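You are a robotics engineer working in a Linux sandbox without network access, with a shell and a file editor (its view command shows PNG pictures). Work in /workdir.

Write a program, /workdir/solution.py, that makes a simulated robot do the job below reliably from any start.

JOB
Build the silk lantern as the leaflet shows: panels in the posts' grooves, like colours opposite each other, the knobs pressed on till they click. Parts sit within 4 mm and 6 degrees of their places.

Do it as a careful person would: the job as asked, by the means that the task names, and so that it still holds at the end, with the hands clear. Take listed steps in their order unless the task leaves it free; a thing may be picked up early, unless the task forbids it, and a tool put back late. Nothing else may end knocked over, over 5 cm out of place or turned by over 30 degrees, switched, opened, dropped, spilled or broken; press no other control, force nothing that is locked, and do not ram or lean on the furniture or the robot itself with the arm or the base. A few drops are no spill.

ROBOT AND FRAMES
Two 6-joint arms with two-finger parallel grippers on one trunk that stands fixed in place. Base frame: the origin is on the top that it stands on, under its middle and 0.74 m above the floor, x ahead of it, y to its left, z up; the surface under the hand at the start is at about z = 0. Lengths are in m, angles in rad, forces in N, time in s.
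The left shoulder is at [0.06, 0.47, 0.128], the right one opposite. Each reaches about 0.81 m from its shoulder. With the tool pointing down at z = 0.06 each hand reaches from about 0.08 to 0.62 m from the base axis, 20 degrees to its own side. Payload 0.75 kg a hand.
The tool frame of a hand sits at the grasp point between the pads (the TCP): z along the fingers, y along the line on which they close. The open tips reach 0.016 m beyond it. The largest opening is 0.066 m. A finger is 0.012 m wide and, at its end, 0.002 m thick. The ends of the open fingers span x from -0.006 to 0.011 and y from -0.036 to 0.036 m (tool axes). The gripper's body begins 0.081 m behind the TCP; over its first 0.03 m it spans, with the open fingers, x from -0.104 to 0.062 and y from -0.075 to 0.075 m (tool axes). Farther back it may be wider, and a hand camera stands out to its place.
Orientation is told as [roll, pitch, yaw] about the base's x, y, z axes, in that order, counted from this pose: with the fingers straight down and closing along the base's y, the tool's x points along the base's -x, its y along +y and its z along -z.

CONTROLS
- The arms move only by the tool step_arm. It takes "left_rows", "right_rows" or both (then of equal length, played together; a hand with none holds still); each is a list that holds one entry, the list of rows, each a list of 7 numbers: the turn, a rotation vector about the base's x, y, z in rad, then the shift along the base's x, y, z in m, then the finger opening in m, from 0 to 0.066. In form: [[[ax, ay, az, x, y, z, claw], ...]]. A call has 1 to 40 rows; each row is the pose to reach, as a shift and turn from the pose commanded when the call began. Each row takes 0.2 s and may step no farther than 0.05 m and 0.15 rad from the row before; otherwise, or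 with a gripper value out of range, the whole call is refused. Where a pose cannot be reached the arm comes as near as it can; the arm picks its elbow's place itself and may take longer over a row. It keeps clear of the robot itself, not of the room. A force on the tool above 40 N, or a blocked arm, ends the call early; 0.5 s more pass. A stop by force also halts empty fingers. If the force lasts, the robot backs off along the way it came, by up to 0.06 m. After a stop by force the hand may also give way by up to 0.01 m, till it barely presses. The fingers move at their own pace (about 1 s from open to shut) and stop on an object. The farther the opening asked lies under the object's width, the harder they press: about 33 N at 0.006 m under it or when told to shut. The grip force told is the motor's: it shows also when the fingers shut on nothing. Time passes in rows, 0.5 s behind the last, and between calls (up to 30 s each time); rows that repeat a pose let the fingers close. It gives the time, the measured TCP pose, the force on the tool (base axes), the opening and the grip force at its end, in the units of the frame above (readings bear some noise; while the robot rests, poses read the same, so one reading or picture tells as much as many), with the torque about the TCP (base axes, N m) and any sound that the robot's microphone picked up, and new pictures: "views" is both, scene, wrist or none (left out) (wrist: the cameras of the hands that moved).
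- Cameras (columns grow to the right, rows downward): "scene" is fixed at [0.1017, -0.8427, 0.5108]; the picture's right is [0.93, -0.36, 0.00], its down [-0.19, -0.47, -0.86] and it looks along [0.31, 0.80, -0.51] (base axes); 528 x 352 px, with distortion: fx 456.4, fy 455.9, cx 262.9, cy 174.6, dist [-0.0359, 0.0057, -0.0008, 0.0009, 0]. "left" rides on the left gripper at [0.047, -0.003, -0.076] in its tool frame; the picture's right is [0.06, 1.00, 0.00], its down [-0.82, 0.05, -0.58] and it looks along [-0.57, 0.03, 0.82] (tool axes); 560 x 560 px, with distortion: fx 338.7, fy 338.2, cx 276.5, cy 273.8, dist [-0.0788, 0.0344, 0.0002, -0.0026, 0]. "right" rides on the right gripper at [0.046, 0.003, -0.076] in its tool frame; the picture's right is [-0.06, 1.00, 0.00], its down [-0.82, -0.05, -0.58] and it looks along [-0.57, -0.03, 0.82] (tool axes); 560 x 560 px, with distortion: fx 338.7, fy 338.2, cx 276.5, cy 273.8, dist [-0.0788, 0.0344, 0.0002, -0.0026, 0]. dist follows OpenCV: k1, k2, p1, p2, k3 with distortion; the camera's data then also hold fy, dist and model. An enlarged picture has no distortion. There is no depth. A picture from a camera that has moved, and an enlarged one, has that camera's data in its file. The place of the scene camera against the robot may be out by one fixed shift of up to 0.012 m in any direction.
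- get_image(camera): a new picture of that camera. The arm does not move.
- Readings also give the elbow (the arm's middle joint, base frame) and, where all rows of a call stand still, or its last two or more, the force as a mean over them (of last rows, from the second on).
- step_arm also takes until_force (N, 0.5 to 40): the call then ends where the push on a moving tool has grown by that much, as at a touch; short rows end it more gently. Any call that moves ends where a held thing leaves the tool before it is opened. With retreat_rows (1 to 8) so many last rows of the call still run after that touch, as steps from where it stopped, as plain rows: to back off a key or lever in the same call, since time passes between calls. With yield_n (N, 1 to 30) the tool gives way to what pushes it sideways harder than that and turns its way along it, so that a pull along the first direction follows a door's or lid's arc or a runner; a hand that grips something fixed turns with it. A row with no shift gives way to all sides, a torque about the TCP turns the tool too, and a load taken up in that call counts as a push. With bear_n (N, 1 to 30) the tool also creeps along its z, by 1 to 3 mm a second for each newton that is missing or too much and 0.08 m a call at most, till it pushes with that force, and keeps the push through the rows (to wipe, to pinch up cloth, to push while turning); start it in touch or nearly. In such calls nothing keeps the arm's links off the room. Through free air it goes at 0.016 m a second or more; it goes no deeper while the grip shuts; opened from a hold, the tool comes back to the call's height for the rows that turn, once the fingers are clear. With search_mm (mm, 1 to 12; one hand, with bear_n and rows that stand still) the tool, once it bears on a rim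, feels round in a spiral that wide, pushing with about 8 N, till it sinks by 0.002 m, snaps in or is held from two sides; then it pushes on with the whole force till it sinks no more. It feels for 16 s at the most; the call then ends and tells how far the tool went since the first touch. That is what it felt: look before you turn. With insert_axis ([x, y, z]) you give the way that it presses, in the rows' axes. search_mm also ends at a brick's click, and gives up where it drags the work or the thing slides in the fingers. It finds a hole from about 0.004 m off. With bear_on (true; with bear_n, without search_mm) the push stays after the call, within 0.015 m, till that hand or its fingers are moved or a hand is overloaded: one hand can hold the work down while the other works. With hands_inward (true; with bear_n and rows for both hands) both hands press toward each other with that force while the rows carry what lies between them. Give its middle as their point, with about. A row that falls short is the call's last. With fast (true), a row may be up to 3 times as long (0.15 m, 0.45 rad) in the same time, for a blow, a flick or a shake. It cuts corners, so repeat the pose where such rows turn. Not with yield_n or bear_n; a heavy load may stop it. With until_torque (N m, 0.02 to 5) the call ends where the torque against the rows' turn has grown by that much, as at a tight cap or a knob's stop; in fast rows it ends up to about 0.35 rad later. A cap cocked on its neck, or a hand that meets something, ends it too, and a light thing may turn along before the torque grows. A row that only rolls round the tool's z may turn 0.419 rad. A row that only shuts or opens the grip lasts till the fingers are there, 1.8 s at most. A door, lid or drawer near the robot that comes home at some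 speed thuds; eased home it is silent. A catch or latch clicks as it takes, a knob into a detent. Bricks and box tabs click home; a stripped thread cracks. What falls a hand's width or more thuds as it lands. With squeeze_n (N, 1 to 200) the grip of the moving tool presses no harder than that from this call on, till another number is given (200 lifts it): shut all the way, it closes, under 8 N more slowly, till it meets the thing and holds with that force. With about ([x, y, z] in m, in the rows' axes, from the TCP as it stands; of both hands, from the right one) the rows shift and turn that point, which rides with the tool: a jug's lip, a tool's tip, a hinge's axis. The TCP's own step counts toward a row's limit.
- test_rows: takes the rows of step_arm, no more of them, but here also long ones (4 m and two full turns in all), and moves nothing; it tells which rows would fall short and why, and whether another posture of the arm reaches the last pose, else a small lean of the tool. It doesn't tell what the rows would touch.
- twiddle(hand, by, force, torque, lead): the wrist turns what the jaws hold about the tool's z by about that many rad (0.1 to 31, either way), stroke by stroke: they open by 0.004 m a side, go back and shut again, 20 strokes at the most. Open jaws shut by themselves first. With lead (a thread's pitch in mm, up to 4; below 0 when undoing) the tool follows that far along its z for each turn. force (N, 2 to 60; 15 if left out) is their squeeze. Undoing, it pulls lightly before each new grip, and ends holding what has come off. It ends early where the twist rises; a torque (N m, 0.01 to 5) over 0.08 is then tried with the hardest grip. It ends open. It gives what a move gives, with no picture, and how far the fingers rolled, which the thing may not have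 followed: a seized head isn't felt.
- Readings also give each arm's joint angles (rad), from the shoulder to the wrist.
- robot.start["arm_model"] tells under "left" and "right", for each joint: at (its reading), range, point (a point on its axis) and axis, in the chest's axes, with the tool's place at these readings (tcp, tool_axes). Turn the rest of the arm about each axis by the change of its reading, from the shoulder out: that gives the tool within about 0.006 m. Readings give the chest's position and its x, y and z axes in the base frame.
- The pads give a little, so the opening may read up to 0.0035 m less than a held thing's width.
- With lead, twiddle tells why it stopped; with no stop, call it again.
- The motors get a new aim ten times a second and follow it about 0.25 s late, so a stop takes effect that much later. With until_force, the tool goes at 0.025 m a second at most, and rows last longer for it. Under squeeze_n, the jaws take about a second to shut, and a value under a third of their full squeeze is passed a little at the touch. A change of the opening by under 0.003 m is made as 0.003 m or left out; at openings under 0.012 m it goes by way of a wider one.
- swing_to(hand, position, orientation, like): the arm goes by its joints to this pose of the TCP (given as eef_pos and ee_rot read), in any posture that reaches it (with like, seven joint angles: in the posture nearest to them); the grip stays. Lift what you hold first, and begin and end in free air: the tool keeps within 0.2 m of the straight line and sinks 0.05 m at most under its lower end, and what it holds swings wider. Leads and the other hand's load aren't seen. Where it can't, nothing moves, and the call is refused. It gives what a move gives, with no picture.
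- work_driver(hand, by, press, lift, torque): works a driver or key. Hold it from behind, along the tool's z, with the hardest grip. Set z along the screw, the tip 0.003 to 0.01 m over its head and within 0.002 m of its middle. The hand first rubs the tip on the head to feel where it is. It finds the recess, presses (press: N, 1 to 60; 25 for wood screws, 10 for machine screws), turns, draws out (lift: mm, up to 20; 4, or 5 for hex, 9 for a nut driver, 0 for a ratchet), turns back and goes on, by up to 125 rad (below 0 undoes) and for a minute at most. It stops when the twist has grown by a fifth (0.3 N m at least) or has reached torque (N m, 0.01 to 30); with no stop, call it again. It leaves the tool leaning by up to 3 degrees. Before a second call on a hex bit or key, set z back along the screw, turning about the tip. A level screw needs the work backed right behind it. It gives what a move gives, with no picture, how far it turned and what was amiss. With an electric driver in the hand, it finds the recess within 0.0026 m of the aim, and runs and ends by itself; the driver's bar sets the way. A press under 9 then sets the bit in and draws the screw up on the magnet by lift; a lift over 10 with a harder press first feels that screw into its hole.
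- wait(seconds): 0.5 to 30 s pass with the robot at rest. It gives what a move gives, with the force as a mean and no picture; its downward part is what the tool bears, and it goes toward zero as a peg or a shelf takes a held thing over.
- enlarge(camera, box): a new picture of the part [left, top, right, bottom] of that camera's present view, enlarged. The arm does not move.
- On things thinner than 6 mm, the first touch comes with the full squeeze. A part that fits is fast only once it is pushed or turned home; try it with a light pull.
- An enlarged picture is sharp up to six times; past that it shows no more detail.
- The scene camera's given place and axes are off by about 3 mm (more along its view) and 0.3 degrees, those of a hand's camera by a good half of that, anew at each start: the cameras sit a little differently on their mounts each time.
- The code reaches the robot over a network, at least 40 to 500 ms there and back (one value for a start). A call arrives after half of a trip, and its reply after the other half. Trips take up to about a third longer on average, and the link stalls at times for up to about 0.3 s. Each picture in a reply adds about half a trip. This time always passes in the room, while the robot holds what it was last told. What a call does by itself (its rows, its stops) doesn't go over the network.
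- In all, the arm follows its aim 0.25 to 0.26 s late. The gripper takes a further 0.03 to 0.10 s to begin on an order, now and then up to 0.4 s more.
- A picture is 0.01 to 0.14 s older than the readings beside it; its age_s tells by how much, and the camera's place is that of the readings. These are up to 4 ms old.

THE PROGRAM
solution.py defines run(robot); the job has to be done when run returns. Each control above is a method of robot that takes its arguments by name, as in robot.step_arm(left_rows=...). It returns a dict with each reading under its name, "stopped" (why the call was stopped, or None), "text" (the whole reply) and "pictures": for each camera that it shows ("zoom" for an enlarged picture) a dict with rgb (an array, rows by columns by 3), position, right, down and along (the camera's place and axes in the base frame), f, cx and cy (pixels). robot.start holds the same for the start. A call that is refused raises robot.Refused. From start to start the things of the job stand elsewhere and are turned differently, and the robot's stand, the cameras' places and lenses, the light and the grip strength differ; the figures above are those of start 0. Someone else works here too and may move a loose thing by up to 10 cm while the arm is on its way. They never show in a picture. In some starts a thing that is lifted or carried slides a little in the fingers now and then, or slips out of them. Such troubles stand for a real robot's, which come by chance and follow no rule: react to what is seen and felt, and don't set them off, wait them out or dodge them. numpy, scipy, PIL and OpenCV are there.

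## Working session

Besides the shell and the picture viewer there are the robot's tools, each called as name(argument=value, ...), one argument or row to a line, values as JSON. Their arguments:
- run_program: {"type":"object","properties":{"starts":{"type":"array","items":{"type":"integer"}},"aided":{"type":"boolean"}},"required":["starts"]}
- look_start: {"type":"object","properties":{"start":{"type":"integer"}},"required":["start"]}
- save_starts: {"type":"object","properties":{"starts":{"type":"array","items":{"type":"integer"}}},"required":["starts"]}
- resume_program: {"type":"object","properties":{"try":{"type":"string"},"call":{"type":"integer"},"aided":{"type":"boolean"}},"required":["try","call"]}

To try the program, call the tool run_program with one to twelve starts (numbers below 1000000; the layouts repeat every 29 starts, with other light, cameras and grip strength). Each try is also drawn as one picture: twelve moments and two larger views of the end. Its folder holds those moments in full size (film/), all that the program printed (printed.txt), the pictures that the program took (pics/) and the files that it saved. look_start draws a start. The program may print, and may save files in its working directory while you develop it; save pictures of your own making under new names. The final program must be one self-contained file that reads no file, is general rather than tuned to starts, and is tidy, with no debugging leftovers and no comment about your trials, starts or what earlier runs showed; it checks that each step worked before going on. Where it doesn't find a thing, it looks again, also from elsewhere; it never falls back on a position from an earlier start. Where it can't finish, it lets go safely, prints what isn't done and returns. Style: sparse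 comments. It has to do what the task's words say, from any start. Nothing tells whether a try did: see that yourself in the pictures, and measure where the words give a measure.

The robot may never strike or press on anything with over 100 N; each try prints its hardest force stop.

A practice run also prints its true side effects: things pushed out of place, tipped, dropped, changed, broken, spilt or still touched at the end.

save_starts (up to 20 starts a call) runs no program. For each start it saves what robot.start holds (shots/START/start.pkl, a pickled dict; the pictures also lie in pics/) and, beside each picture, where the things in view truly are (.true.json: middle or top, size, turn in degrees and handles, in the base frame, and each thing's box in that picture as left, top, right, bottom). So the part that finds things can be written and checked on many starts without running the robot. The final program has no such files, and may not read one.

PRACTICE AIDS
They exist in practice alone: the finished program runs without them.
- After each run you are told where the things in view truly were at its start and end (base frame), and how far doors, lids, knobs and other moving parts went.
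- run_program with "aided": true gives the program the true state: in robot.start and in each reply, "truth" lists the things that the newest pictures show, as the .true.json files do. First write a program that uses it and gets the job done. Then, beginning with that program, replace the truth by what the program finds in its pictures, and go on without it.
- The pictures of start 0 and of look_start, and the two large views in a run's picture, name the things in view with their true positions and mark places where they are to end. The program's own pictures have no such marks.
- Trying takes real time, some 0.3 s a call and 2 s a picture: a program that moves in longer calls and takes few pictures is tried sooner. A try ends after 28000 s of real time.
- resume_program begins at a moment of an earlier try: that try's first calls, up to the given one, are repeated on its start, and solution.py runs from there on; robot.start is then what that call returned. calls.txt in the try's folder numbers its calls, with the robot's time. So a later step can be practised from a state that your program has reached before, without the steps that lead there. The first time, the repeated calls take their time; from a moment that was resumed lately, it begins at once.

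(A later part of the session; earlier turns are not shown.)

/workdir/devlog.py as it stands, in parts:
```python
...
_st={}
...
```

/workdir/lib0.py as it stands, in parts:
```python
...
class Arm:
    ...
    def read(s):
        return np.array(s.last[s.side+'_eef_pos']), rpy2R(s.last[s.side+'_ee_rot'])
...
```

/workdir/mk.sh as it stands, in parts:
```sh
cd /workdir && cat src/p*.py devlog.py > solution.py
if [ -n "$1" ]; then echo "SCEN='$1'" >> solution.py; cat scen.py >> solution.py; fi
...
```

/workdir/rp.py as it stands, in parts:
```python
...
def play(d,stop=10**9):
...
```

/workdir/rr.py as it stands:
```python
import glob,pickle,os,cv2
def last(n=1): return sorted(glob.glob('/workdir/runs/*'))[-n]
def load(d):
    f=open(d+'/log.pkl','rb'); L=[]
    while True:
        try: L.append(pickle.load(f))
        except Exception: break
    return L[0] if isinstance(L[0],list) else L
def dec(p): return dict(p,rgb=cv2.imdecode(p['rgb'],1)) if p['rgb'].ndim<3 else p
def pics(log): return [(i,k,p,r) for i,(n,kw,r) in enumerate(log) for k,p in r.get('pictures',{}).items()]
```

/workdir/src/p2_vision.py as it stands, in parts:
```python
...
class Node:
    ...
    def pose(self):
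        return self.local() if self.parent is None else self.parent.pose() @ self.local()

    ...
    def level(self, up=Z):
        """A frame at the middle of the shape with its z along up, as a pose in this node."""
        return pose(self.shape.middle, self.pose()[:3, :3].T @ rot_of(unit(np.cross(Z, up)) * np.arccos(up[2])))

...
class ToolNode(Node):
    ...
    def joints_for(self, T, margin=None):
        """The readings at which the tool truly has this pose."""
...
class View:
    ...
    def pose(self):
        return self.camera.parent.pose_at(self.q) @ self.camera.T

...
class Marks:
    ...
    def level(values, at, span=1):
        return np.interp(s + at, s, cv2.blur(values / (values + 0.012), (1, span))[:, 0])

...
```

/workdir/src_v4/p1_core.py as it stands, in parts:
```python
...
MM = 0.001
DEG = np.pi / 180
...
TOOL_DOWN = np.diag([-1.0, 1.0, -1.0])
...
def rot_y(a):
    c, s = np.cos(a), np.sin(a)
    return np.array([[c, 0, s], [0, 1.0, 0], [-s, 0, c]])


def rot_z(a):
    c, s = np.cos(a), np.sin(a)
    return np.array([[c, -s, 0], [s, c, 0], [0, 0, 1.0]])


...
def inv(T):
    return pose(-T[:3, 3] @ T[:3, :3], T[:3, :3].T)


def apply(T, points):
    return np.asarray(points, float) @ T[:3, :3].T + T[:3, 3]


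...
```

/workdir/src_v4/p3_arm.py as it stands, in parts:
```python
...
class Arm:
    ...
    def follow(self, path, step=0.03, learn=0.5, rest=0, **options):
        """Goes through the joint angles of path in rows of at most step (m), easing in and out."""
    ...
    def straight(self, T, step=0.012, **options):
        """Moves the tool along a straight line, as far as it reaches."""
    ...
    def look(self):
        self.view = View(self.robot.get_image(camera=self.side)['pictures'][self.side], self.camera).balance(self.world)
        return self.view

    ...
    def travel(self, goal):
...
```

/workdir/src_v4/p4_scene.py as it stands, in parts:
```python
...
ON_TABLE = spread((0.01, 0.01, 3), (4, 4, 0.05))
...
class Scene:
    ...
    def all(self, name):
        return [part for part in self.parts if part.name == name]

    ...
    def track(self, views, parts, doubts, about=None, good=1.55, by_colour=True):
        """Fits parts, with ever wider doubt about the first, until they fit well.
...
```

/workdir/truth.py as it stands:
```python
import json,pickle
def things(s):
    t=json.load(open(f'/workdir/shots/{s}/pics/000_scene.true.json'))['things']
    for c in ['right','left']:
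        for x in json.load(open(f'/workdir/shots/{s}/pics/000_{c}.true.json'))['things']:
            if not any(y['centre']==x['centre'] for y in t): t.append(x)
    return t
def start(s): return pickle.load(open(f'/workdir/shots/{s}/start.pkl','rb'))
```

View /workdir/v/a.png

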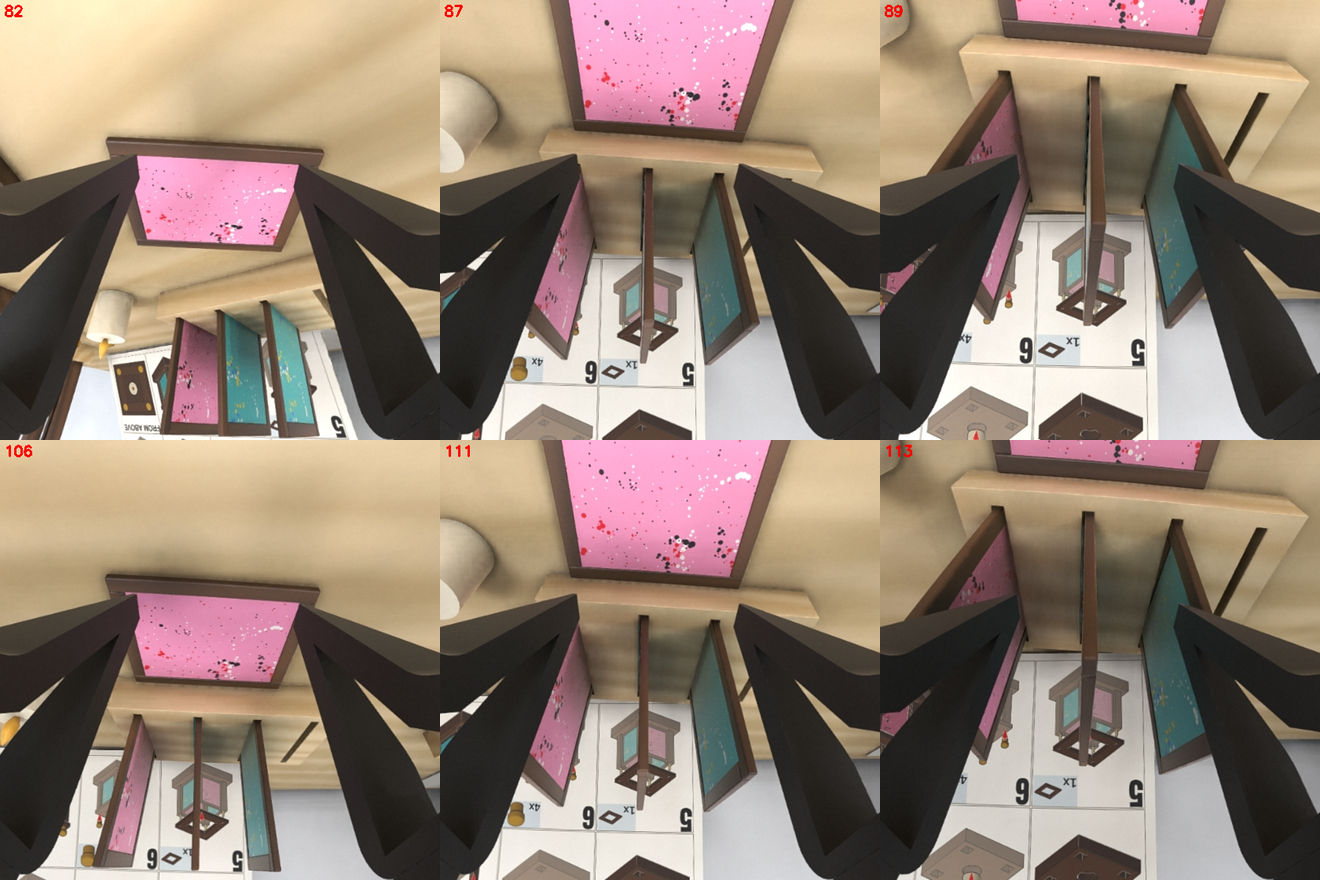

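```bash
cd /workdir && cat > solution.py <<'E'
import numpy as np, cv2
def run(robot):
    d=np.array([np.cos(-0.06),np.sin(-0.06),0]); L=96.; cur=np.zeros(2); ims=[]
    def go(pts,tag):
        nonlocal cur
        rows=[[0,0,0,*((d*(x-cur[0])+np.array([0,0,z-cur[1]]))/1000),0.06] for x,z in pts]; cur=np.array(pts[-1],float)
        r=robot.step_arm(left_rows=[rows],views='wrist'); print(tag,cur.round(1),r['left_eef_pos'],r['left_ft_force'],r['stopped'])
        ims.append(cv2.resize(r['pictures']['left']['rgb'],(330,330)))
    def arc(z,extra): return (L-np.sqrt(L*L-z*z)+extra,z)
    go([(3,0),(6,0),(9,0)],'press')
    go([arc(z,9+z*0.7) for z in range(2,21,2)],'20')
    go([arc(z,23+(z-20)*0.3) for z in range(23,45,3)],'44')
    go([arc(z,30.2+(z-44)*0.15) for z in range(47,69,3)],'68')
    cv2.imwrite('a.png',np.hstack(ims)[...,::-1])
E
```

```text
(no output)
```

resume_program(
  try="033_start65",
  call=85,
)

```text
start 65: the program ran to its end; ended at 271 s after 4 calls; force stops 0; side effects: none; picture: runs/034_start65/film.png
truly, at the start (base frame, m): lantern base middle [0.249, -0.291, 0.015], turned 82.0 degrees; battery candle middle [0.391, -0.129, 0.033], turned 103.0 degrees; grooved post middle [0.444, -0.38, 0.088], turned -91.0 degrees; grooved post middle [0.443, -0.44, 0.088], turned -1.0 degrees; grooved post middle [0.503, -0.441, 0.088], turned -91.0 degrees; grooved post middle [0.504, -0.381, 0.088], turned 179.0 degrees; pink silk panel middle [0.482, 0.071, 0.065], turned -5.0 degrees; teal silk panel middle [0.478, 0.03, 0.065], turned -5.0 degrees; pink silk panel middle [0.47, -0.066, 0.065], turned -5.0 degrees; teal silk panel middle [0.474, -0.016, 0.065], turned -5.0 degrees; lantern frame middle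 [0.155, -0.06, 0.006], turned -122.0 degrees; brass knob middle [0.448, -0.303, 0.013], turned -1.0 degrees; brass knob middle [0.403, -0.288, 0.013], turned -35.0 degrees; poppy stem middle [0.5, 0.357, 0.075], turned -90.0 degrees; stepped block middle [0.365, 0.55, 0.027], turned -90.0 degrees; small yellow petal cup middle [0.48, 0.45, 0.014], turned -65.0 degrees
truly, at the end (base frame, m): lantern base middle [0.249, -0.291, 0.015], turned 82.0 degrees; battery candle middle [0.391, -0.129, 0.033], turned 103.0 degrees; grooved post middle [0.444, -0.38, 0.088], turned -91.0 degrees; grooved post middle [0.443, -0.44, 0.088], turned -1.0 degrees; grooved post middle [0.503, -0.441, 0.088], turned -91.0 degrees; grooved post middle [0.504, -0.381, 0.088], turned 179.0 degrees; pink silk panel middle [0.37, -0.002, 0.002], turned -5.0 degrees; teal silk panel middle [0.48, 0.03, 0.065], turned -5.0 degrees; pink silk panel middle [0.471, -0.066, 0.065], turned -5.0 degrees; teal silk panel middle [0.476, -0.016, 0.065], turned -5.0 degrees; lantern frame middle [0.155, -0.06, 0.006], turned -122.0 degrees; brass knob middle [0.203, -0.478, 0.013], turned -84.0 degrees; brass knob middle [0.448, -0.303, 0.013], turned -1.0 degrees; brass knob middle [0.403, -0.288, 0.013], turned -35.0 degrees; panel holder middle [0.478, 0.005, 0.014], turned -95.0 degrees; poppy stem middle [0.5, 0.253, 0.075], turned -90.0 degrees
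press [9. 0.] [0.3051, -0.0161, 0.0227] [-3.6, 4.2, 1.9] None
20 [25.1 20. ] [0.3284, -0.016, 0.0412] [-2.5, 4.0, -0.1] None
44 [40.9 44. ] [0.3447, -0.0167, 0.0644] [-2.9, 4.5, -0.3] None
68 [62. 68.] [0.3664, -0.0184, 0.0876] [-2.0, 4.7, -1.0] None
```

```bash
cd /workdir && cp runs/034_start65/a.png v/a.png; python - <<'E'
from rr import *
L=load('runs/033_start65')
for i in (84,85,86):
    n,kw,r=L[i]; rows=np.array(kw['left_rows'][0]); print(i); print((rows[:,3:6]*1000).round(1)[[0,1,2,-3,-2,-1]].tolist()); print(r['left_eef_pos'], r['left_joint angles'])
E
```

```text
Traceback (most recent call last):
  File "<stdin>", line 4, in <module>
NameError: name 'np' is not defined. Did you mean: 'n'?
```

View /workdir/v/a.png

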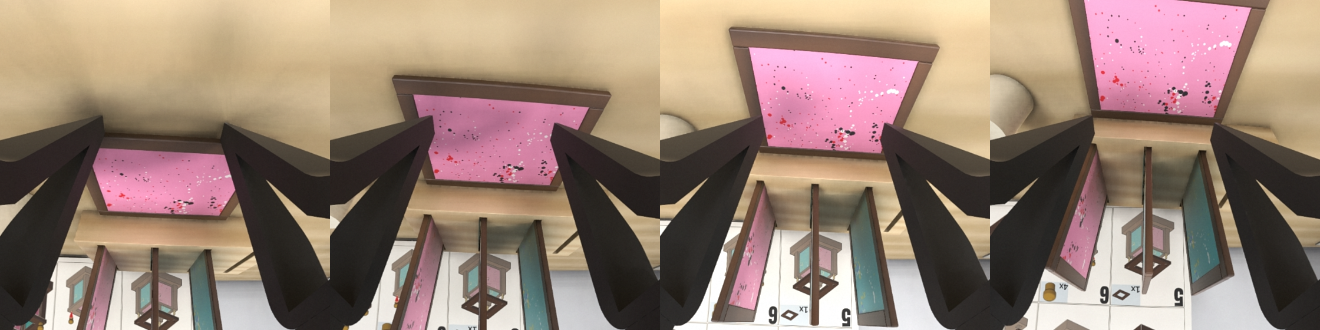

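```bash
cd /workdir && python - <<'E'
from rr import *; import numpy as np
L=load('runs/033_start65')
for i in (83,84,85,86):
    n,kw,r=L[i]; rows=np.array(kw['left_rows'][0]); print(i); print((rows[:,3:6]*1000).round(1)[[0,1,2,-3,-2,-1]].tolist()); print(r['left_eef_pos'], r['left_joint angles'])
E
cat > solution.py <<'E'
import numpy as np, cv2
def run(robot):
    d=np.array([np.cos(-0.06),np.sin(-0.06),0]); L=96.; cur=np.zeros(2); ims=[]
    def go(pts,tag):
        nonlocal cur
        rows=[[0,0,0,*((d*(x-cur[0])+np.array([0,0,z-cur[1]]))/1000),0.06] for x,z in pts]; cur=np.array(pts[-1],float)
        r=robot.step_arm(left_rows=[rows],views='wrist'); print(tag,cur.round(1),r['left_eef_pos'],r['left_ft_force'],r['stopped'])
        ims.append(cv2.resize(r['pictures']['left']['rgb'][150:430,140:420],(260,260)))
    def arc(z,extra): return (L-np.sqrt(L*L-z*z)+extra,z+2)
    go([(0,1),(0,2)],'up')
    go([(3,2),(6,2),(9,2)],'press')
    go([(12,2),(15,2)],'press')
    go([arc(z,15+z*0.5) for z in range(2,11,2)],'10')
    go([arc(z,15+z*0.5) for z in range(12,21,2)],'20')
    cv2.imwrite('a.png',np.hstack(ims)[...,::-1])
E
```

```text
83
[[1.8, -0.6, -5.9], [2.7, -0.4, -12.0], [3.7, -0.2, -18.2], [3.9, -0.3, -24.3], [4.0, -0.6, -30.4], [4.1, -0.9, -36.6]]
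[0.2735, 0.0769, 0.025] [1.122, 0.312, 0.0, 1.902, -0.185, 0.639, 0.585]
84
[[-1.2, -0.8, -2.1], [-2.5, -1.5, -3.8], [-2.8, -1.6, -5.5], [-1.2, -0.8, -2.1], [-2.5, -1.5, -3.8], [-2.8, -1.6, -5.5]]
[0.2732, 0.0762, 0.0228] [1.126, 0.318, 0.0, 1.904, -0.194, 0.632, 0.602]
85
[[8.2, -6.0, 6.1], [11.5, -8.7, 4.7], [15.2, -11.4, 4.9], [33.9, -87.8, 7.5], [34.7, -90.1, 7.6], [35.4, -92.3, 7.7]]
[0.3054, -0.0131, 0.0225] [1.19, 0.641, 0.0, 1.344, -0.293, 0.983, 1.244]
86
[[7.6, 0.8, 1.8], [7.6, 0.8, 1.8], [7.6, 0.8, 1.8], [59.6, -0.5, 78.1], [63.7, -0.7, 79.8], [67.9, -0.9, 81.2]]
[0.3736, -0.0167, 0.1021] [1.08, 0.688, 0.0, 0.986, -0.251, 1.258, 1.063]
```

resume_program(
  try="033_start65",
  call=85,
)

```text
start 65: the program ran to its end; ended at 269 s after 5 calls; force stops 0; side effects: none; picture: runs/035_start65/film.png
truly, at the start (base frame, m): lantern base middle [0.249, -0.291, 0.015], turned 82.0 degrees; battery candle middle [0.391, -0.129, 0.033], turned 103.0 degrees; grooved post middle [0.444, -0.38, 0.088], turned -91.0 degrees; grooved post middle [0.443, -0.44, 0.088], turned -1.0 degrees; grooved post middle [0.503, -0.441, 0.088], turned -91.0 degrees; grooved post middle [0.504, -0.381, 0.088], turned 179.0 degrees; pink silk panel middle [0.482, 0.071, 0.065], turned -5.0 degrees; teal silk panel middle [0.478, 0.03, 0.065], turned -5.0 degrees; pink silk panel middle [0.47, -0.066, 0.065], turned -5.0 degrees; teal silk panel middle [0.474, -0.016, 0.065], turned -5.0 degrees; lantern frame middle [0.155, -0.06, 0.006], turned -122.0 degrees; brass knob middle [0.448, -0.303, 0.013], turned -1.0 degrees; brass knob middle [0.403, -0.288, 0.013], turned -35.0 degrees; poppy stem middle [0.5, 0.357, 0.075], turned -90.0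 degrees; stepped block middle [0.365, 0.55, 0.027], turned -90.0 degrees; small yellow petal cup middle [0.48, 0.45, 0.014], turned -65.0 degrees
truly, at the end (base frame, m): lantern base middle [0.249, -0.291, 0.015], turned 82.0 degrees; battery candle middle [0.391, -0.129, 0.033], turned 103.0 degrees; grooved post middle [0.444, -0.38, 0.088], turned -91.0 degrees; grooved post middle [0.443, -0.44, 0.088], turned -1.0 degrees; grooved post middle [0.503, -0.441, 0.088], turned -91.0 degrees; grooved post middle [0.504, -0.381, 0.088], turned 179.0 degrees; pink silk panel middle [0.373, -0.002, 0.002], turned -6.0 degrees; teal silk panel middle [0.483, 0.03, 0.065], turned -6.0 degrees; pink silk panel middle [0.473, -0.067, 0.065], turned -6.0 degrees; teal silk panel middle [0.479, -0.016, 0.065], turned -6.0 degrees; lantern frame middle [0.155, -0.06, 0.006], turned -122.0 degrees; brass knob middle [0.203, -0.478, 0.013], turned -84.0 degrees; brass knob middle [0.448, -0.303, 0.013], turned -1.0 degrees; brass knob middle [0.403, -0.288, 0.013], turned -35.0 degrees; panel holder middle [0.481, 0.004, 0.014], turned -96.0 degrees; seed head middle [0.255, 0.285, 0.016], turned 90.0 degrees
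up [0. 2.] [0.3052, -0.0136, 0.023] [-0.7, 2.5, 1.1] None
press [9. 2.] [0.305, -0.0178, 0.0227] [-4.7, 4.0, -0.2] None
press [15.  2.] [0.3081, -0.019, 0.0232] [-3.6, 3.1, 0.3] None
10 [20.5 12. ] [0.3249, -0.0152, 0.0316] [-1.3, 3.9, -0.5] None
20 [27.1 22. ] [0.3317, -0.0148, 0.0402] [-1.4, 3.0, -0.4] None
```

```bash
cd /workdir && rm v/a.png; cp runs/035_start65/a.png v/a.png
```

```text
(no output)
```

View /workdir/v/a.png

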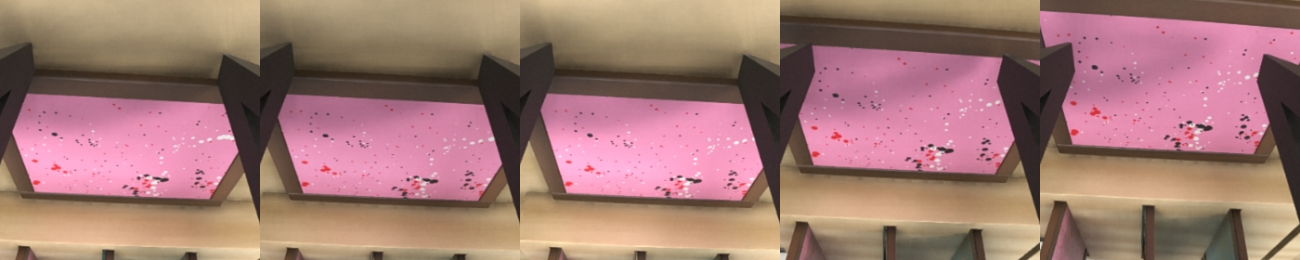

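```bash
cd /workdir && cat > solution.py <<'E'
import numpy as np, cv2
def run(robot):
    d=np.array([np.cos(-0.06),np.sin(-0.06),0]); L=96.; cur=np.zeros(2); ims=[]
    def go(pts,tag):
        nonlocal cur
        rows=[[0,0,0,*((d*(x-cur[0])+np.array([0,0,z-cur[1]]))/1000),0.06] for x,z in pts]; cur=np.array(pts[-1],float)
        r=robot.step_arm(left_rows=[rows]); print(tag,cur.round(1),r['left_eef_pos'],r['left_ft_force'],r['stopped'])
        p=robot.enlarge(camera='scene',box=[190,160,240,200])['pictures']['zoom']['rgb']
        ims.append(cv2.resize(p,(350,280)))
    go([(0,0),(3,0),(6,0),(9,0),(12,0)],'press')
    for z in (2,4,5,6,7,8,10): go([(12,z)],z)
    cv2.imwrite('a.png',np.vstack([np.hstack(ims[:4]),np.hstack(ims[4:])])[...,::-1])
E
```

```text
(no output)
```

resume_program(
  try="033_start65",
  call=85,
)

```text
start 65: the program ran to its end; ended at 274 s after 16 calls; force stops 0; side effects: none; picture: runs/036_start65/film.png
truly, at the start (base frame, m): lantern base middle [0.249, -0.291, 0.015], turned 82.0 degrees; battery candle middle [0.391, -0.129, 0.033], turned 103.0 degrees; grooved post middle [0.444, -0.38, 0.088], turned -91.0 degrees; grooved post middle [0.443, -0.44, 0.088], turned -1.0 degrees; grooved post middle [0.503, -0.441, 0.088], turned -91.0 degrees; grooved post middle [0.504, -0.381, 0.088], turned 179.0 degrees; pink silk panel middle [0.482, 0.071, 0.065], turned -5.0 degrees; teal silk panel middle [0.478, 0.03, 0.065], turned -5.0 degrees; pink silk panel middle [0.47, -0.066, 0.065], turned -5.0 degrees; teal silk panel middle [0.474, -0.016, 0.065], turned -5.0 degrees; lantern frame middle [0.155, -0.06, 0.006], turned -122.0 degrees; brass knob middle [0.448, -0.303, 0.013], turned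 -1.0 degrees; brass knob middle [0.403, -0.288, 0.013], turned -35.0 degrees; poppy stem middle [0.5, 0.357, 0.075], turned -90.0 degrees; stepped block middle [0.365, 0.55, 0.027], turned -90.0 degrees; small yellow petal cup middle [0.48, 0.45, 0.014], turned -65.0 degrees
truly, at the end (base frame, m): lantern base middle [0.249, -0.291, 0.015], turned 82.0 degrees; battery candle middle [0.391, -0.129, 0.033], turned 103.0 degrees; grooved post middle [0.444, -0.38, 0.088], turned -91.0 degrees; grooved post middle [0.443, -0.44, 0.088], turned -1.0 degrees; grooved post middle [0.503, -0.441, 0.088], turned -91.0 degrees; grooved post middle [0.504, -0.381, 0.088], turned 179.0 degrees; pink silk panel middle [0.371, -0.002, 0.002], turned -5.0 degrees; teal silk panel middle [0.481, 0.03, 0.065], turned -5.0 degrees; pink silk panel middle [0.472, -0.067, 0.065], turned -5.0 degrees; teal silk panel middle [0.477, -0.016, 0.065], turned -5.0 degrees; lantern frame middle [0.155, -0.06, 0.006], turned -122.0 degrees; brass knob middle [0.203, -0.478, 0.013], turned -84.0 degrees; brass knob middle [0.448, -0.303, 0.013], turned -1.0 degrees; brass knob middle [0.403, -0.288, 0.013], turned -35.0 degrees; panel holder middle [0.479, 0.005, 0.014], turned -95.0 degrees; seed head middle [0.255, 0.285, 0.016], turned 90.0 degrees
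press [12.  0.] [0.3068, -0.0182, 0.0228] [-3.9, 4.2, 2.7] None
2 [12.  2.] [0.3072, -0.0182, 0.023] [-4.5, 3.8, 0.3] None
4 [12.  4.] [0.3074, -0.0181, 0.0233] [-2.9, 1.2, 0.0] None
5 [12.  5.] [0.3075, -0.0179, 0.0236] [-3.9, 3.1, 0.2] None
6 [12.  6.] [0.3127, -0.0165, 0.0252] [-2.0, 2.4, -0.5] None
7 [12.  7.] [0.3137, -0.0161, 0.0255] [-0.8, -0.5, 0.5] None
8 [12.  8.] [0.3142, -0.0158, 0.0258] [-0.1, 1.1, -0.4] None
10 [12. 10.] [0.3141, -0.0147, 0.0257] [-1.1, 1.4, -1.0] None
```

```bash
cd /workdir && rm v/a.png; cp runs/036_start65/a.png v/a.png
```

```text
(no output)
```

View /workdir/v/a.png

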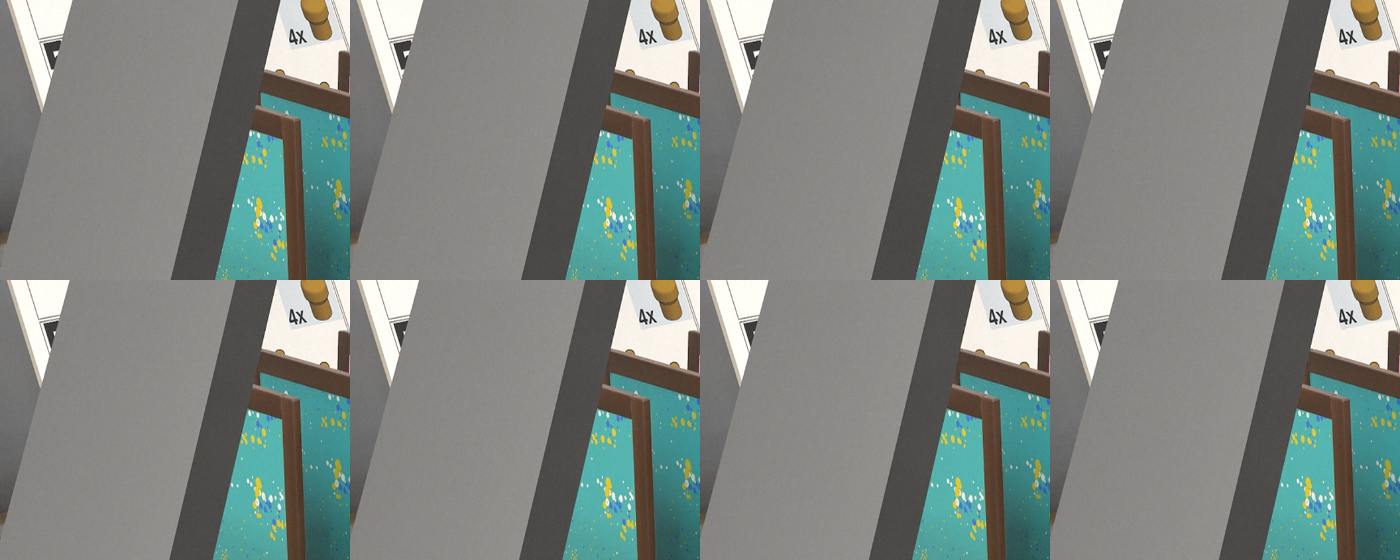

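```bash
cd /workdir && cat > solution.py <<'E'
import numpy as np, cv2
from scipy.spatial.transform import Rotation as Ro
D=np.diag([-1.,1,-1])
def run(robot):
    ims=[]; st={'r':robot.start}
    def rd(r): return np.array(r['left_eef_pos'])*1000, Ro.from_euler('xyz',r['left_ee_rot']).as_matrix()@D
    def rows(lst,tag,pic=True,**o):
        r=robot.step_arm(left_rows=[[[*t,*(np.array(s)/1000),c] for t,s,c in lst]],**({'views':'wrist'} if pic else {}),**o); st['r']=r
        p,R=rd(r); tips=[p+R@(2.5,s*r['left_opening']*500,16) for s in (-1,1)]
        print(tag,p.round(1),min(tips,key=lambda t:t[0]).round(1),r['left_ft_force'],r['stopped'])
        if pic: ims.append(cv2.resize(r['pictures']['left']['rgb'][100:460,:],(420,270)))
    O=(0,0,0); W=0.064
    rows([(O,(-8,0,2),W),(O,(-12,0,20),W),(O,(-12,0,35),W)],'up',False)
    p,R=rd(st['r'])
    want=Ro.from_euler('z',-0.08).as_matrix()@Ro.from_euler('y',-12,degrees=True).as_matrix()@Ro.from_euler('z',-90,degrees=True).as_matrix()@D
    t=Ro.from_matrix(want@R.T).as_rotvec()
    rows([(t*k/14,np.array([32,8,0])*k/14,W) for k in range(1,15)],'turn')
    rows([(O,(0,0,-3*k),W) for k in range(1,16)],'touch',False,until_force=5)
    rows([(O,(0,0,1),W)],'un')
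    rows([(O,(3*k,0,0),W) for k in range(1,10)],'press')
    for k in range(3): rows([(O,(0.6*j,0,2*j),W) for j in range(1,5)],'lift')
    cv2.imwrite('a.png',np.vstack([np.hstack(ims[:3]),np.hstack(ims[3:])])[...,::-1])
E
```

```text
(no output)
```

resume_program(
  try="033_start65",
  call=85,
)

```text
start 65: the program ran to its end; ended at 280 s after 8 calls; force stops 0; side effects: none; picture: runs/037_start65/film.png
truly, at the start (base frame, m): lantern base middle [0.249, -0.291, 0.015], turned 82.0 degrees; battery candle middle [0.391, -0.129, 0.033], turned 103.0 degrees; grooved post middle [0.444, -0.38, 0.088], turned -91.0 degrees; grooved post middle [0.443, -0.44, 0.088], turned -1.0 degrees; grooved post middle [0.503, -0.441, 0.088], turned -91.0 degrees; grooved post middle [0.504, -0.381, 0.088], turned 179.0 degrees; pink silk panel middle [0.482, 0.071, 0.065], turned -5.0 degrees; teal silk panel middle [0.478, 0.03, 0.065], turned -5.0 degrees; pink silk panel middle [0.47, -0.066, 0.065], turned -5.0 degrees; teal silk panel middle [0.474, -0.016, 0.065], turned -5.0 degrees; lantern frame middle [0.155, -0.06, 0.006], turned -122.0 degrees; brass knob middle [0.448, -0.303, 0.013], turned -1.0 degrees; brass knob middle [0.403, -0.288, 0.013], turned -35.0 degrees; poppy stem middle [0.5, 0.357, 0.075], turned -90.0 degrees; stepped block middle [0.365, 0.55, 0.027], turned -90.0 degrees; small yellow petal cup middle [0.48, 0.45, 0.014], turned -65.0 degrees
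truly, at the end (base frame, m): lantern base middle [0.249, -0.291, 0.015], turned 82.0 degrees; battery candle middle [0.391, -0.129, 0.033], turned 103.0 degrees; grooved post middle [0.444, -0.38, 0.088], turned -91.0 degrees; grooved post middle [0.443, -0.44, 0.088], turned -1.0 degrees; grooved post middle [0.503, -0.441, 0.088], turned -91.0 degrees; grooved post middle [0.504, -0.381, 0.088], turned 179.0 degrees; pink silk panel middle [0.369, -0.002, 0.002], turned -5.0 degrees; teal silk panel middle [0.479, 0.03, 0.065], turned -5.0 degrees; pink silk panel middle [0.47, -0.066, 0.065], turned -5.0 degrees; teal silk panel middle [0.474, -0.016, 0.065], turned -5.0 degrees; lantern frame middle [0.155, -0.06, 0.006], turned -122.0 degrees; brass knob middle [0.203, -0.478, 0.013], turned -84.0 degrees; brass knob middle [0.468, -0.243, 0.013], turned -51.0 degrees; brass knob middle [0.448, -0.303, 0.013], turned -1.0 degrees; brass knob middle [0.403, -0.288, 0.013], turned -35.0 degrees; panel holder middle [0.476, 0.005, 0.014], turned -95.0 degrees
up [293.1 -10.4  42.5] [292.6 -43.   27.6] [0.6, 0.2, -0.8] None
turn [323.7  -6.8  56.1] [294.8  -2.2  35.4] [-2.2, 3.5, -0.5] None
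touch [325.1  -9.5  22.6] [296.2  -4.8   1.8] [-0.1, 0.3, -0.2] stopped in row 15 (left hand): the force on the tool changed by as much as was asked; the commanded pose now lies on the row's line, as far along as the tool got
un [324.9  -7.7  22.7] [296.   -2.9   2. ] [-0.2, 0.4, -1.1] None
press [350.8  -7.   27.3] [322.   -2.4   6.5] [-3.0, 4.9, -0.5] None
lift [353.3  -6.7  33.1] [324.4  -2.1  12.3] [-2.7, 3.8, -0.3] None
lift [355.6  -7.1  41. ] [326.7  -2.4  20.3] [-2.5, 3.5, -0.4] None
lift [358.4  -6.8  47.7] [329.5  -2.1  27. ] [-2.0, 4.2, -0.3] None
```

```bash
cd /workdir && rm v/a.png; cp runs/037_start65/a.png v/a.png
```

```text
(no output)
```

View /workdir/v/a.png

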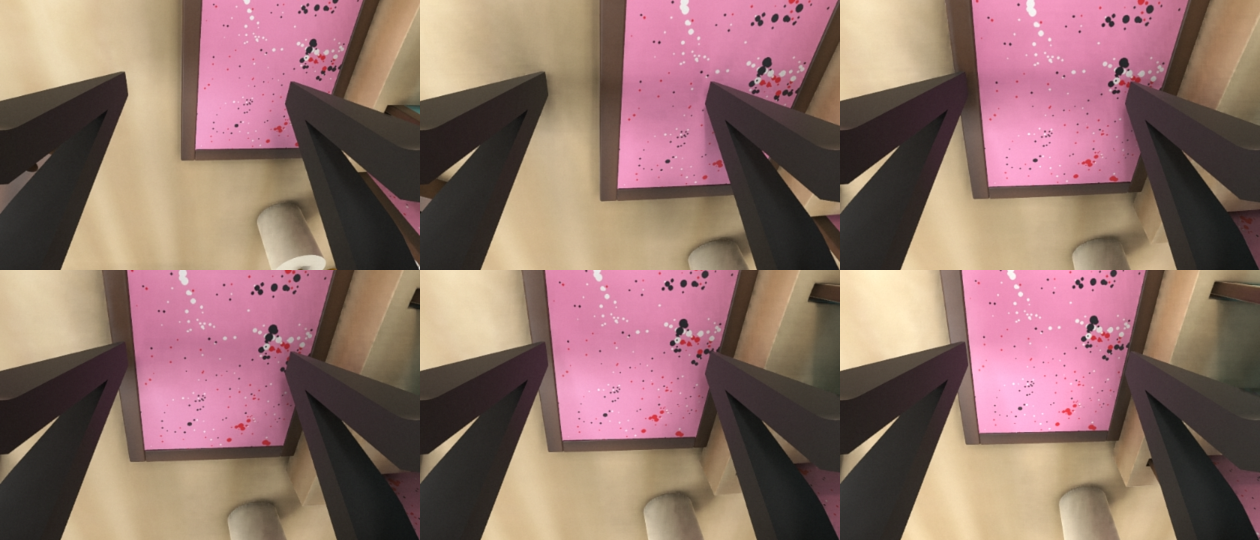

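```bash
cd /workdir && cat rp.py rr.py snap.py cap.py; ls snaps cases | head -30; sed -n 1,140p src/p2_vision.py
```

```text
exec(open('dev.py').read())
import traceback
class End(Exception): pass
class Replay:
    class Refused(Exception): pass
    def __init__(s,d,stop=10**9):
        s.L=load(d); s.i=0; s.stop=stop; s.start=s.L[0][2]
    def __getattr__(s,n):
        def g(**kw):
            if n=='test_rows': raise End('test_rows')
            s.i+=1
            if s.i>=len(s.L) or s.i>s.stop: raise End('end of log %d'%s.i)
            m,k,r=s.L[s.i]
            if m!=n: raise End('mismatch at %d: %s vs %s'%(s.i,n,m))
            if 'refused' in r: raise s.Refused(r['refused'])
            return dict(r,pictures={c:dec(p) for c,p in r.get('pictures',{}).items()})
        return g
def play(d,stop=10**9):
    global RNG
    RNG=np.random.default_rng(0)
    r=Replay(d,stop); b=Builder(r)
    try: b.build()
    except End as e: print(e)
    except Trouble as e: print('Trouble',e, r.i); b.tb=e.__traceback__
    return b
import glob,pickle,os,cv2
def last(n=1): return sorted(glob.glob('/workdir/runs/*'))[-n]
def load(d):
    f=open(d+'/log.pkl','rb'); L=[]
    while True:
        try: L.append(pickle.load(f))
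        except Exception: break
    return L[0] if isinstance(L[0],list) else L
def dec(p): return dict(p,rgb=cv2.imdecode(p['rgb'],1)) if p['rgb'].ndim<3 else p
def pics(log): return [(i,k,p,r) for i,(n,kw,r) in enumerate(log) for k,p in r.get('pictures',{}).items()]
# usage: snap.py run name : pickles world + pictures at each close sight of that kind of part
exec(open('rp.py').read().replace("exec(open('dev.py').read())","exec(open('dev.py').read()); exec(open(sys.argv[1]+'/solution.py').read().split('import pickle as _pk')[0])"))
import os
d,name=sys.argv[1:3]; os.makedirs('snaps',exist_ok=True)
_s=Builder.sight
def sight(self,arm,seat,close=True,touching=False):
    i=self.robot.i
    if seat.name==name: blob=pickle.dumps((self.world,arm.camera,arm.held,self.base,self.landmarks(but=seat.supports() if touching else ()),self.G))
    _s(self,arm,seat,close,touching)
    if seat.name==name: pickle.dump((blob,d,i+1,self.robot.i,touching),open('snaps/%s_%s_%03d.pkl'%(name,d[5:],i+1),'wb'))
Builder.sight=sight
play(d)
# cap.py run : pickles the state at each recognise call
exec(open('rp.py').read().replace("exec(open('dev.py').read())","exec(open('dev.py').read()); _src=open(sys.argv[1]+'/solution.py').read(); exec(_src.split('import pickle as _pk')[0]); _st={}; exec(_src[_src.index('SCEN='):] if 'SCEN=' in _src else '')"))
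d=sys.argv[1]; _r=Scene.recognise
def recognise(s,thing,homes,views,*a):
    r=s.robot; i=r.i
    for o in (s,s.left,s.right): o.robot=None
    keep=s.views; s.views=keep
    for v in views+s.views: v.maps={}
    st=RNG.bit_generator.state
    for v in views+s.views: v._t=v.tones; v.zero=(np.log(v.rgb[:1,:1]+np.float32(10))@TONE.T-v.tones[:1,:1]); v.tones=None
    T=[v.__dict__.pop('_t') for v in views+s.views]
    pickle.dump((s,thing,homes,views),open('cases/%s_%03d_%s.pkl'%(d[5:].replace('start',''),i,thing.name),'wb'))
    for v,t in zip(views+s.views,T): v.tones=t
    for o in (s,s.left,s.right): o.robot=r
    return _r(s,thing,homes,views,*a)
Scene.recognise=recognise
play(d)
cases:
028_31_055_candle.pkl
028_31_086_post.pkl
028_31_185_panel.pkl
028_31_195_panel.pkl
028_40_054_candle.pkl
028_40_062_candle.pkl
028_40_074_candle.pkl
028_40_083_candle.pkl
028_40_113_post.pkl
028_40_121_post.pkl
028_40_133_post.pkl
028_40_149_post.pkl
028_43_053_candle.pkl
028_43_084_post.pkl
028_43_182_panel.pkl
028_43_189_panel.pkl
028_43_201_panel.pkl
028_43_222_panel.pkl

snaps:
panel_022_start2_190.pkl
panel_022_start2_192.pkl
panel_022_start2_197.pkl
panel_022_start2_207.pkl
panel_022_start2_213.pkl
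panel_022_start2_215.pkl
panel_022_start2_220.pkl
panel_022_start2_231.pkl
panel_022_start2_236.pkl


# ---------------------------------------------------------------- the estimate

class Node:
    """A frame whose pose in its parent is being estimated."""

    def __init__(self, world, name, parent, T, sigma=(), shape=None):
        self.world, self.name, self.parent, self.T, self.shape = world, name, parent, T, shape
        self.part = world.grow(sigma)
        world.nodes.append(self)

    def local(self):
        return self.T

    def pose(self):
        return self.local() if self.parent is None else self.parent.pose() @ self.local()

    def own_twists(self):
        return adjoint(self.pose())

    def twists(self, size):
        J = np.zeros((6, size)) if self.parent is None else self.parent.twists(size)
        if self.part.stop > self.part.start:
            J[:, self.part] = self.own_twists()
        return J

    def nudge(self, d):
        self.T = self.T @ pose(d[3:], rot_of(d[:3]))

    def level(self, up=Z):
        """A frame at the middle of the shape with its z along up, as a pose in this node."""
        return pose(self.shape.middle, self.pose()[:3, :3].T @ rot_of(unit(np.cross(Z, up)) * np.arccos(up[2])))

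    def within(self, other):
        return self is other or (self.parent is not None and self.parent.within(other))


class ToolNode(Node):
    """The true tool: joint offsets, sag under gravity and loose play on top of the readings."""

    OFFSET = np.array([1.2, 1.0, 1.0, 2.6, 2.0, 2.4]) * DEG
    SAG = np.array([0.8, 0.8, 0.8, 1.0]) * DEG
    PLAY = np.array([0.06, 0.05, 0.06, 0.12, 0.12, 0.12]) * DEG

    def __init__(self, world, name, parent, chain, q):
        super().__init__(world, name, parent, np.zeros(16), np.r_[self.OFFSET, self.SAG, self.PLAY])
        self.chain, self.q = chain, q

    def loads(self, q):
        """The weight that joints 1 to 4 bear, about 1 at most."""
        T, axes, points = self.chain.links(q)
        masses = np.array([(points[1] + points[2]) / 2, (points[2] + points[3]) / 2, points[3] + 0.09 * T[:3, 2]])
        arms = masses[None] - points[1:5, None]
        moments = axes[1:5, None, 1] * arms[..., 0] - axes[1:5, None, 0] * arms[..., 1]
        return (moments * [[0.8, 1.0, 1.2], [0, 2.2, 2.6], [0, 0, 11], [0, 0, 11]]).sum(1)

    def terms(self, q):
        return np.c_[np.eye(6), np.eye(6)[:, 1:5] * self.loads(q), np.eye(6)]

    def true_joints(self, q):
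        return q + self.terms(q) @ self.T

    def local(self):
        return self.chain.forward(self.true_joints(self.q))

    def own_twists(self):
        _, axes, points = self.chain.links(self.true_joints(self.q))
        return adjoint(self.parent.pose()) @ np.r_[axes.T, np.cross(points, axes).T] @ self.terms(self.q)

    def nudge(self, d):
        self.T = self.T + d

    def pose_at(self, q):
        return self.parent.pose() @ self.chain.forward(self.true_joints(q))

    def joints_for(self, T, margin=None):
        """The readings at which the tool truly has this pose."""
        true = self.chain.solve(inv(self.parent.pose()) @ T)
        q = true - self.terms(true) @ self.T
        q = true - self.terms(q) @ self.T
        fits = margin is None or (self.chain.room(q) >= margin and true[2] > self.chain.bend + 0.1)
        return q if fits else None


class World:
    def __init__(self):
        self.nodes, self.P, self.keep_out = [], np.zeros((0, 0)), {}

    def grow(self, sigma):
        n = len(self.P)
        self.P = np.pad(self.P, (0, len(sigma)))
        self.P[n:, n:] = np.diag(np.square(sigma))
        return slice(n, len(self.P))

    def place(self, node, parent, T, sigma):
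        """Starts afresh with a node at the pose T in this parent."""
        node.parent, node.T = parent, T
        self.P[node.part] = self.P[:, node.part] = 0
        self.P[node.part, node.part] = np.diag(np.square(sigma))

    def doubt(self, node, sigma, about=None):
        """Widens a node's uncertainty; about is the frame of sigma, as a pose in the node."""
        A = np.eye(6) if about is None else adjoint(about)
        self.P[node.part, node.part] += A @ np.diag(np.square(sigma)) @ A.T

    def joints_moved(self, tool, q):
        keep = np.exp(-(np.abs(q - tool.q) / 0.08 + norm(q - tool.q) / 0.3) ** 2)
        play = slice(tool.part.stop - 6, tool.part.stop)
        self.P[play] *= keep[:, None]
        self.P[:, play] *= keep
        self.P[play, play] += np.diag((1 - keep ** 2) * tool.PLAY ** 2)
        tool.T = np.r_[tool.T[:-6], tool.T[-6:] * keep]
        tool.q = q

    def nudge(self, d):
        for node in self.nodes:
            if d[node.part].any():
                node.nudge(d[node.part])

    def update(self, H, miss, sigma):
        gain = np.linalg.solve(H @ self.P @ H.T + np.diag(np.square(sigma)), H @ self.P).T
        self.nudge(gain @ miss)
        self.P = self.P - gain @ H @ self.P

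    def snapshot(self):
        return self.P.copy(), [(node, node.parent, node.T, node.shape) for node in self.nodes]

    def restore(self, saved):
        self.P[:len(saved[0]), :len(saved[0])] = saved[0]
        for node, node.parent, node.T, node.shape in saved[1]:
            pass

    def relative(self, node, to):
        """How the state moves a node as seen from another, in that one's axes."""
        return adjoint(inv(to.pose())) @ (node.twists(len(self.P)) - to.twists(len(self.P)))

    def bodies(self):
        return [node for node in self.nodes if node.shape is not None]
```

```bash
cd /workdir && cat dev.py && cat > res.py <<'E'
# res.py run call script : solution.py = present sources, resumed with the state of that run at that call
import sys,os,subprocess
run,call,script=sys.argv[1:4]; path='/workdir/states/%s_%s.pkl'%(run,call); os.makedirs('states',exist_ok=True)
if not os.path.exists(path):
    exec(open('rp.py').read().replace("exec(open('dev.py').read())","exec(open('dev.py').read()); _src=open('runs/'+sys.argv[1]+'/solution.py').read(); exec(_src.split('import pickle as _pk')[0]); _st={}; exec(_src[_src.index('SCEN='):] if 'SCEN=' in _src else '')"))
    say=lambda *a:None
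    b=play('runs/'+sys.argv[1],int(sys.argv[2]))
    for o in (b,b.left,b.right): o.robot=None; o.tb=None
    for v in b.views+[getattr(a,'view',b.views[0]) for a in (b.left,b.right)]: v.maps={}
    pickle.dump(b,open(path,'wb'))
subprocess.run('cat src/p*.py devlog.py > solution.py',shell=True)
open('solution.py','a').write('''

class _U(_pk.Unpickler):
    def find_class(s,m,n): return globals()[n] if m=='__main__' else super().find_class(m,n)
def _run(robot):
    b=_U(open(%r,'rb')).load(); _st['b']=b
    for o in (b,b.left,b.right): o.robot=robot
    exp(b)
'''%path+open(sys.argv[3]).read())
E
cat > ex1.py <<'E'
def exp(b):
    L=b.left; part=[p for p in b.all('panel') if not p.parent][0]; ims=[]
    def rep(tag,pic=True):
        print(tag,((inv(F)@L.pose()@inv(hand))[:3,3]/MM).round(1),L.reply['left_ft_force'],L.reply['stopped'])
        if pic: ims.append(cv2.resize(L.look().rgb[120:440,60:500].astype(np.uint8),(385,280)))
    T=part.pose(); mid=apply(T,part.shape.middle)*(1,1,0)
    ax=max([T[:3,0],-T[:3,0],T[:3,2],-T[:3,2]],key=lambda v:v[0]); half=0.048 if abs(ax@T[:3,0])>0.7 else 0.057
    F=pose(mid,rot_z(np.arctan2(ax[1],ax[0])))
    R=rot_y(-12*DEG)@rot_z(-90*DEG)@TOOL_DOWN; s=-np.sign(R[0,1])
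    hand=pose((-half,0,1*MM)-R@(2.5,s*32,16)*MM,R)
    L.claw=0.064
    L.travel(L.tool.joints_for(F@pose((-0.008,0,0.04))@hand)); b.track([L.look()],[part],[ON_TABLE*0.3],part.level()); rep('above',False)
    L.straight(F@pose((-0.008,0,0.004))@hand,0.008); rep('low',False)
    L.straight(F@pose((-0.008,0,-0.001))@hand,0.002,learn=0); rep('touch')
    L.straight(F@pose((0.012,0,-0.0005))@hand,0.003,learn=0); rep('press')
    def arc(a,p): return F@pose((2*half*(1-np.cos(a*DEG))+p*MM,0,2*half*np.sin(a*DEG)))@hand
    for a0,a1 in ((0,6),(6,15),(15,30),(30,45)):
        L.follow([L.tool.joints_for(arc(a,12)) for a in np.linspace(a0,a1,6)],0.01,learn=0); rep(a1)
    cv2.imwrite('a.png',np.vstack([np.hstack(ims[:3]),np.hstack(ims[3:])])[...,::-1])
E
OMP_NUM_THREADS=1 python res.py 033_start65 103 ex1.py; ls -la states
```

```text
import sys,glob,pickle
for _f in sorted(glob.glob('/workdir/src/p*.py')): exec(compile(open(_f).read(),_f,'exec'))
from rr import *; from mont import mont
from truth import things,start as start_of
def show(world,view,bodies,sc=1,crop=None):
    im=cv2.resize(view.rgb,None,fx=sc,fy=sc,interpolation=cv2.INTER_CUBIC)
    for b in bodies:
        m=Marks(world,view,b)
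        if not len(m): continue
        m.measure(4); m.match(1.0)
        for u,q in zip(m.project()[0],m.quality): cv2.circle(im,tuple(int(round(((v+.5)*sc-.5)*16)) for v in u),14,(0,255,0) if q>.25 else (255,0,0),-1,cv2.LINE_AA,4)
    return im if crop is None else im[crop[1]*sc:crop[3]*sc,crop[0]*sc:crop[2]*sc]
np.set_printoptions(suppress=True,linewidth=200)
def say(*a): pass
end of log 104
total 88348
drwxr-xr-x  2 agent agent     4096 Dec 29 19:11 .
drwxr-xr-x 16 agent agent     4096 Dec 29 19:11 ..
-rw-r--r--  1 agent agent 90456678 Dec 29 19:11 033_start65_103.pkl
```

resume_program(
  try="033_start65",
  call=103,
)

```text
start 65: the program ran to its end; ended at 344 s after 15 calls; force stops 0; side effects: none; picture: runs/038_start65/film.png
truly, at the start (base frame, m): lantern base middle [0.249, -0.291, 0.015], turned 82.0 degrees; battery candle middle [0.391, -0.129, 0.033], turned 103.0 degrees; grooved post middle [0.444, -0.38, 0.088], turned -91.0 degrees; grooved post middle [0.443, -0.44, 0.088], turned -1.0 degrees; grooved post middle [0.503, -0.441, 0.088], turned -91.0 degrees; grooved post middle [0.504, -0.381, 0.088], turned 179.0 degrees; pink silk panel middle [0.482, 0.071, 0.065], turned -5.0 degrees; teal silk panel middle [0.478, 0.03, 0.065], turned -5.0 degrees; pink silk panel middle [0.47, -0.066, 0.065], turned -5.0 degrees; teal silk panel middle [0.474, -0.016, 0.065], turned -5.0 degrees; lantern frame middle [0.155, -0.06, 0.006], turned -122.0 degrees; brass knob middle [0.448, -0.303, 0.013], turned -1.0 degrees; brass knob middle [0.403, -0.288, 0.013], turned -35.0 degrees; poppy stem middle [0.5, 0.357, 0.075], turned -90.0 degrees; stepped block middle [0.365, 0.55, 0.027], turned -90.0 degrees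; small yellow petal cup middle [0.48, 0.45, 0.014], turned -65.0 degrees
truly, at the end (base frame, m): lantern base middle [0.249, -0.291, 0.015], turned 82.0 degrees; battery candle middle [0.391, -0.129, 0.033], turned 103.0 degrees; grooved post middle [0.444, -0.38, 0.088], turned -91.0 degrees; grooved post middle [0.443, -0.44, 0.088], turned -1.0 degrees; grooved post middle [0.503, -0.441, 0.088], turned -91.0 degrees; grooved post middle [0.504, -0.381, 0.088], turned 179.0 degrees; pink silk panel middle [0.372, -0.006, 0.002], turned -4.0 degrees; teal silk panel middle [0.483, 0.031, 0.065], turned -4.0 degrees; pink silk panel middle [0.477, -0.068, 0.065], turned -4.0 degrees; teal silk panel middle [0.48, -0.016, 0.065], turned -4.0 degrees; lantern frame middle [0.155, -0.06, 0.006], turned -122.0 degrees; brass knob middle [0.203, -0.478, 0.013], turned -84.0 degrees; brass knob middle [0.468, -0.243, 0.013], turned -51.0 degrees; brass knob middle [0.448, -0.303, 0.013], turned -1.0 degrees; brass knob middle [0.403, -0.288, 0.013], turned -35.0 degrees; panel holder middle [0.482, 0.004, 0.014], turned -94.0 degrees
above [-5.4  0.1 40.9] [-0.3, -1.8, 0.3] None
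low [-8.9  1.2  3.7] [0.5, -1.5, 1.0] None
touch [-8.2  1.   0.3] [-2.3, 2.3, 6.7] None
press [ 4.4 -5.1 -0.3] [-4.4, 5.4, 1.1] None
6 [ 5.7 -5.1 10.7] [-3.6, 1.0, -1.4] None
15 [ 8.2 -4.6 24.9] [-2.6, 0.7, -1.4] None
30 [18.2 -5.3 49.3] [-4.8, 4.5, 1.2] None
45 [40.5  0.8 68.7] [-2.8, 5.3, -0.4] None
```

```bash
cd /workdir && rm v/a.png; cp runs/038_start65/a.png v/a.png
```

```text
(no output)
```

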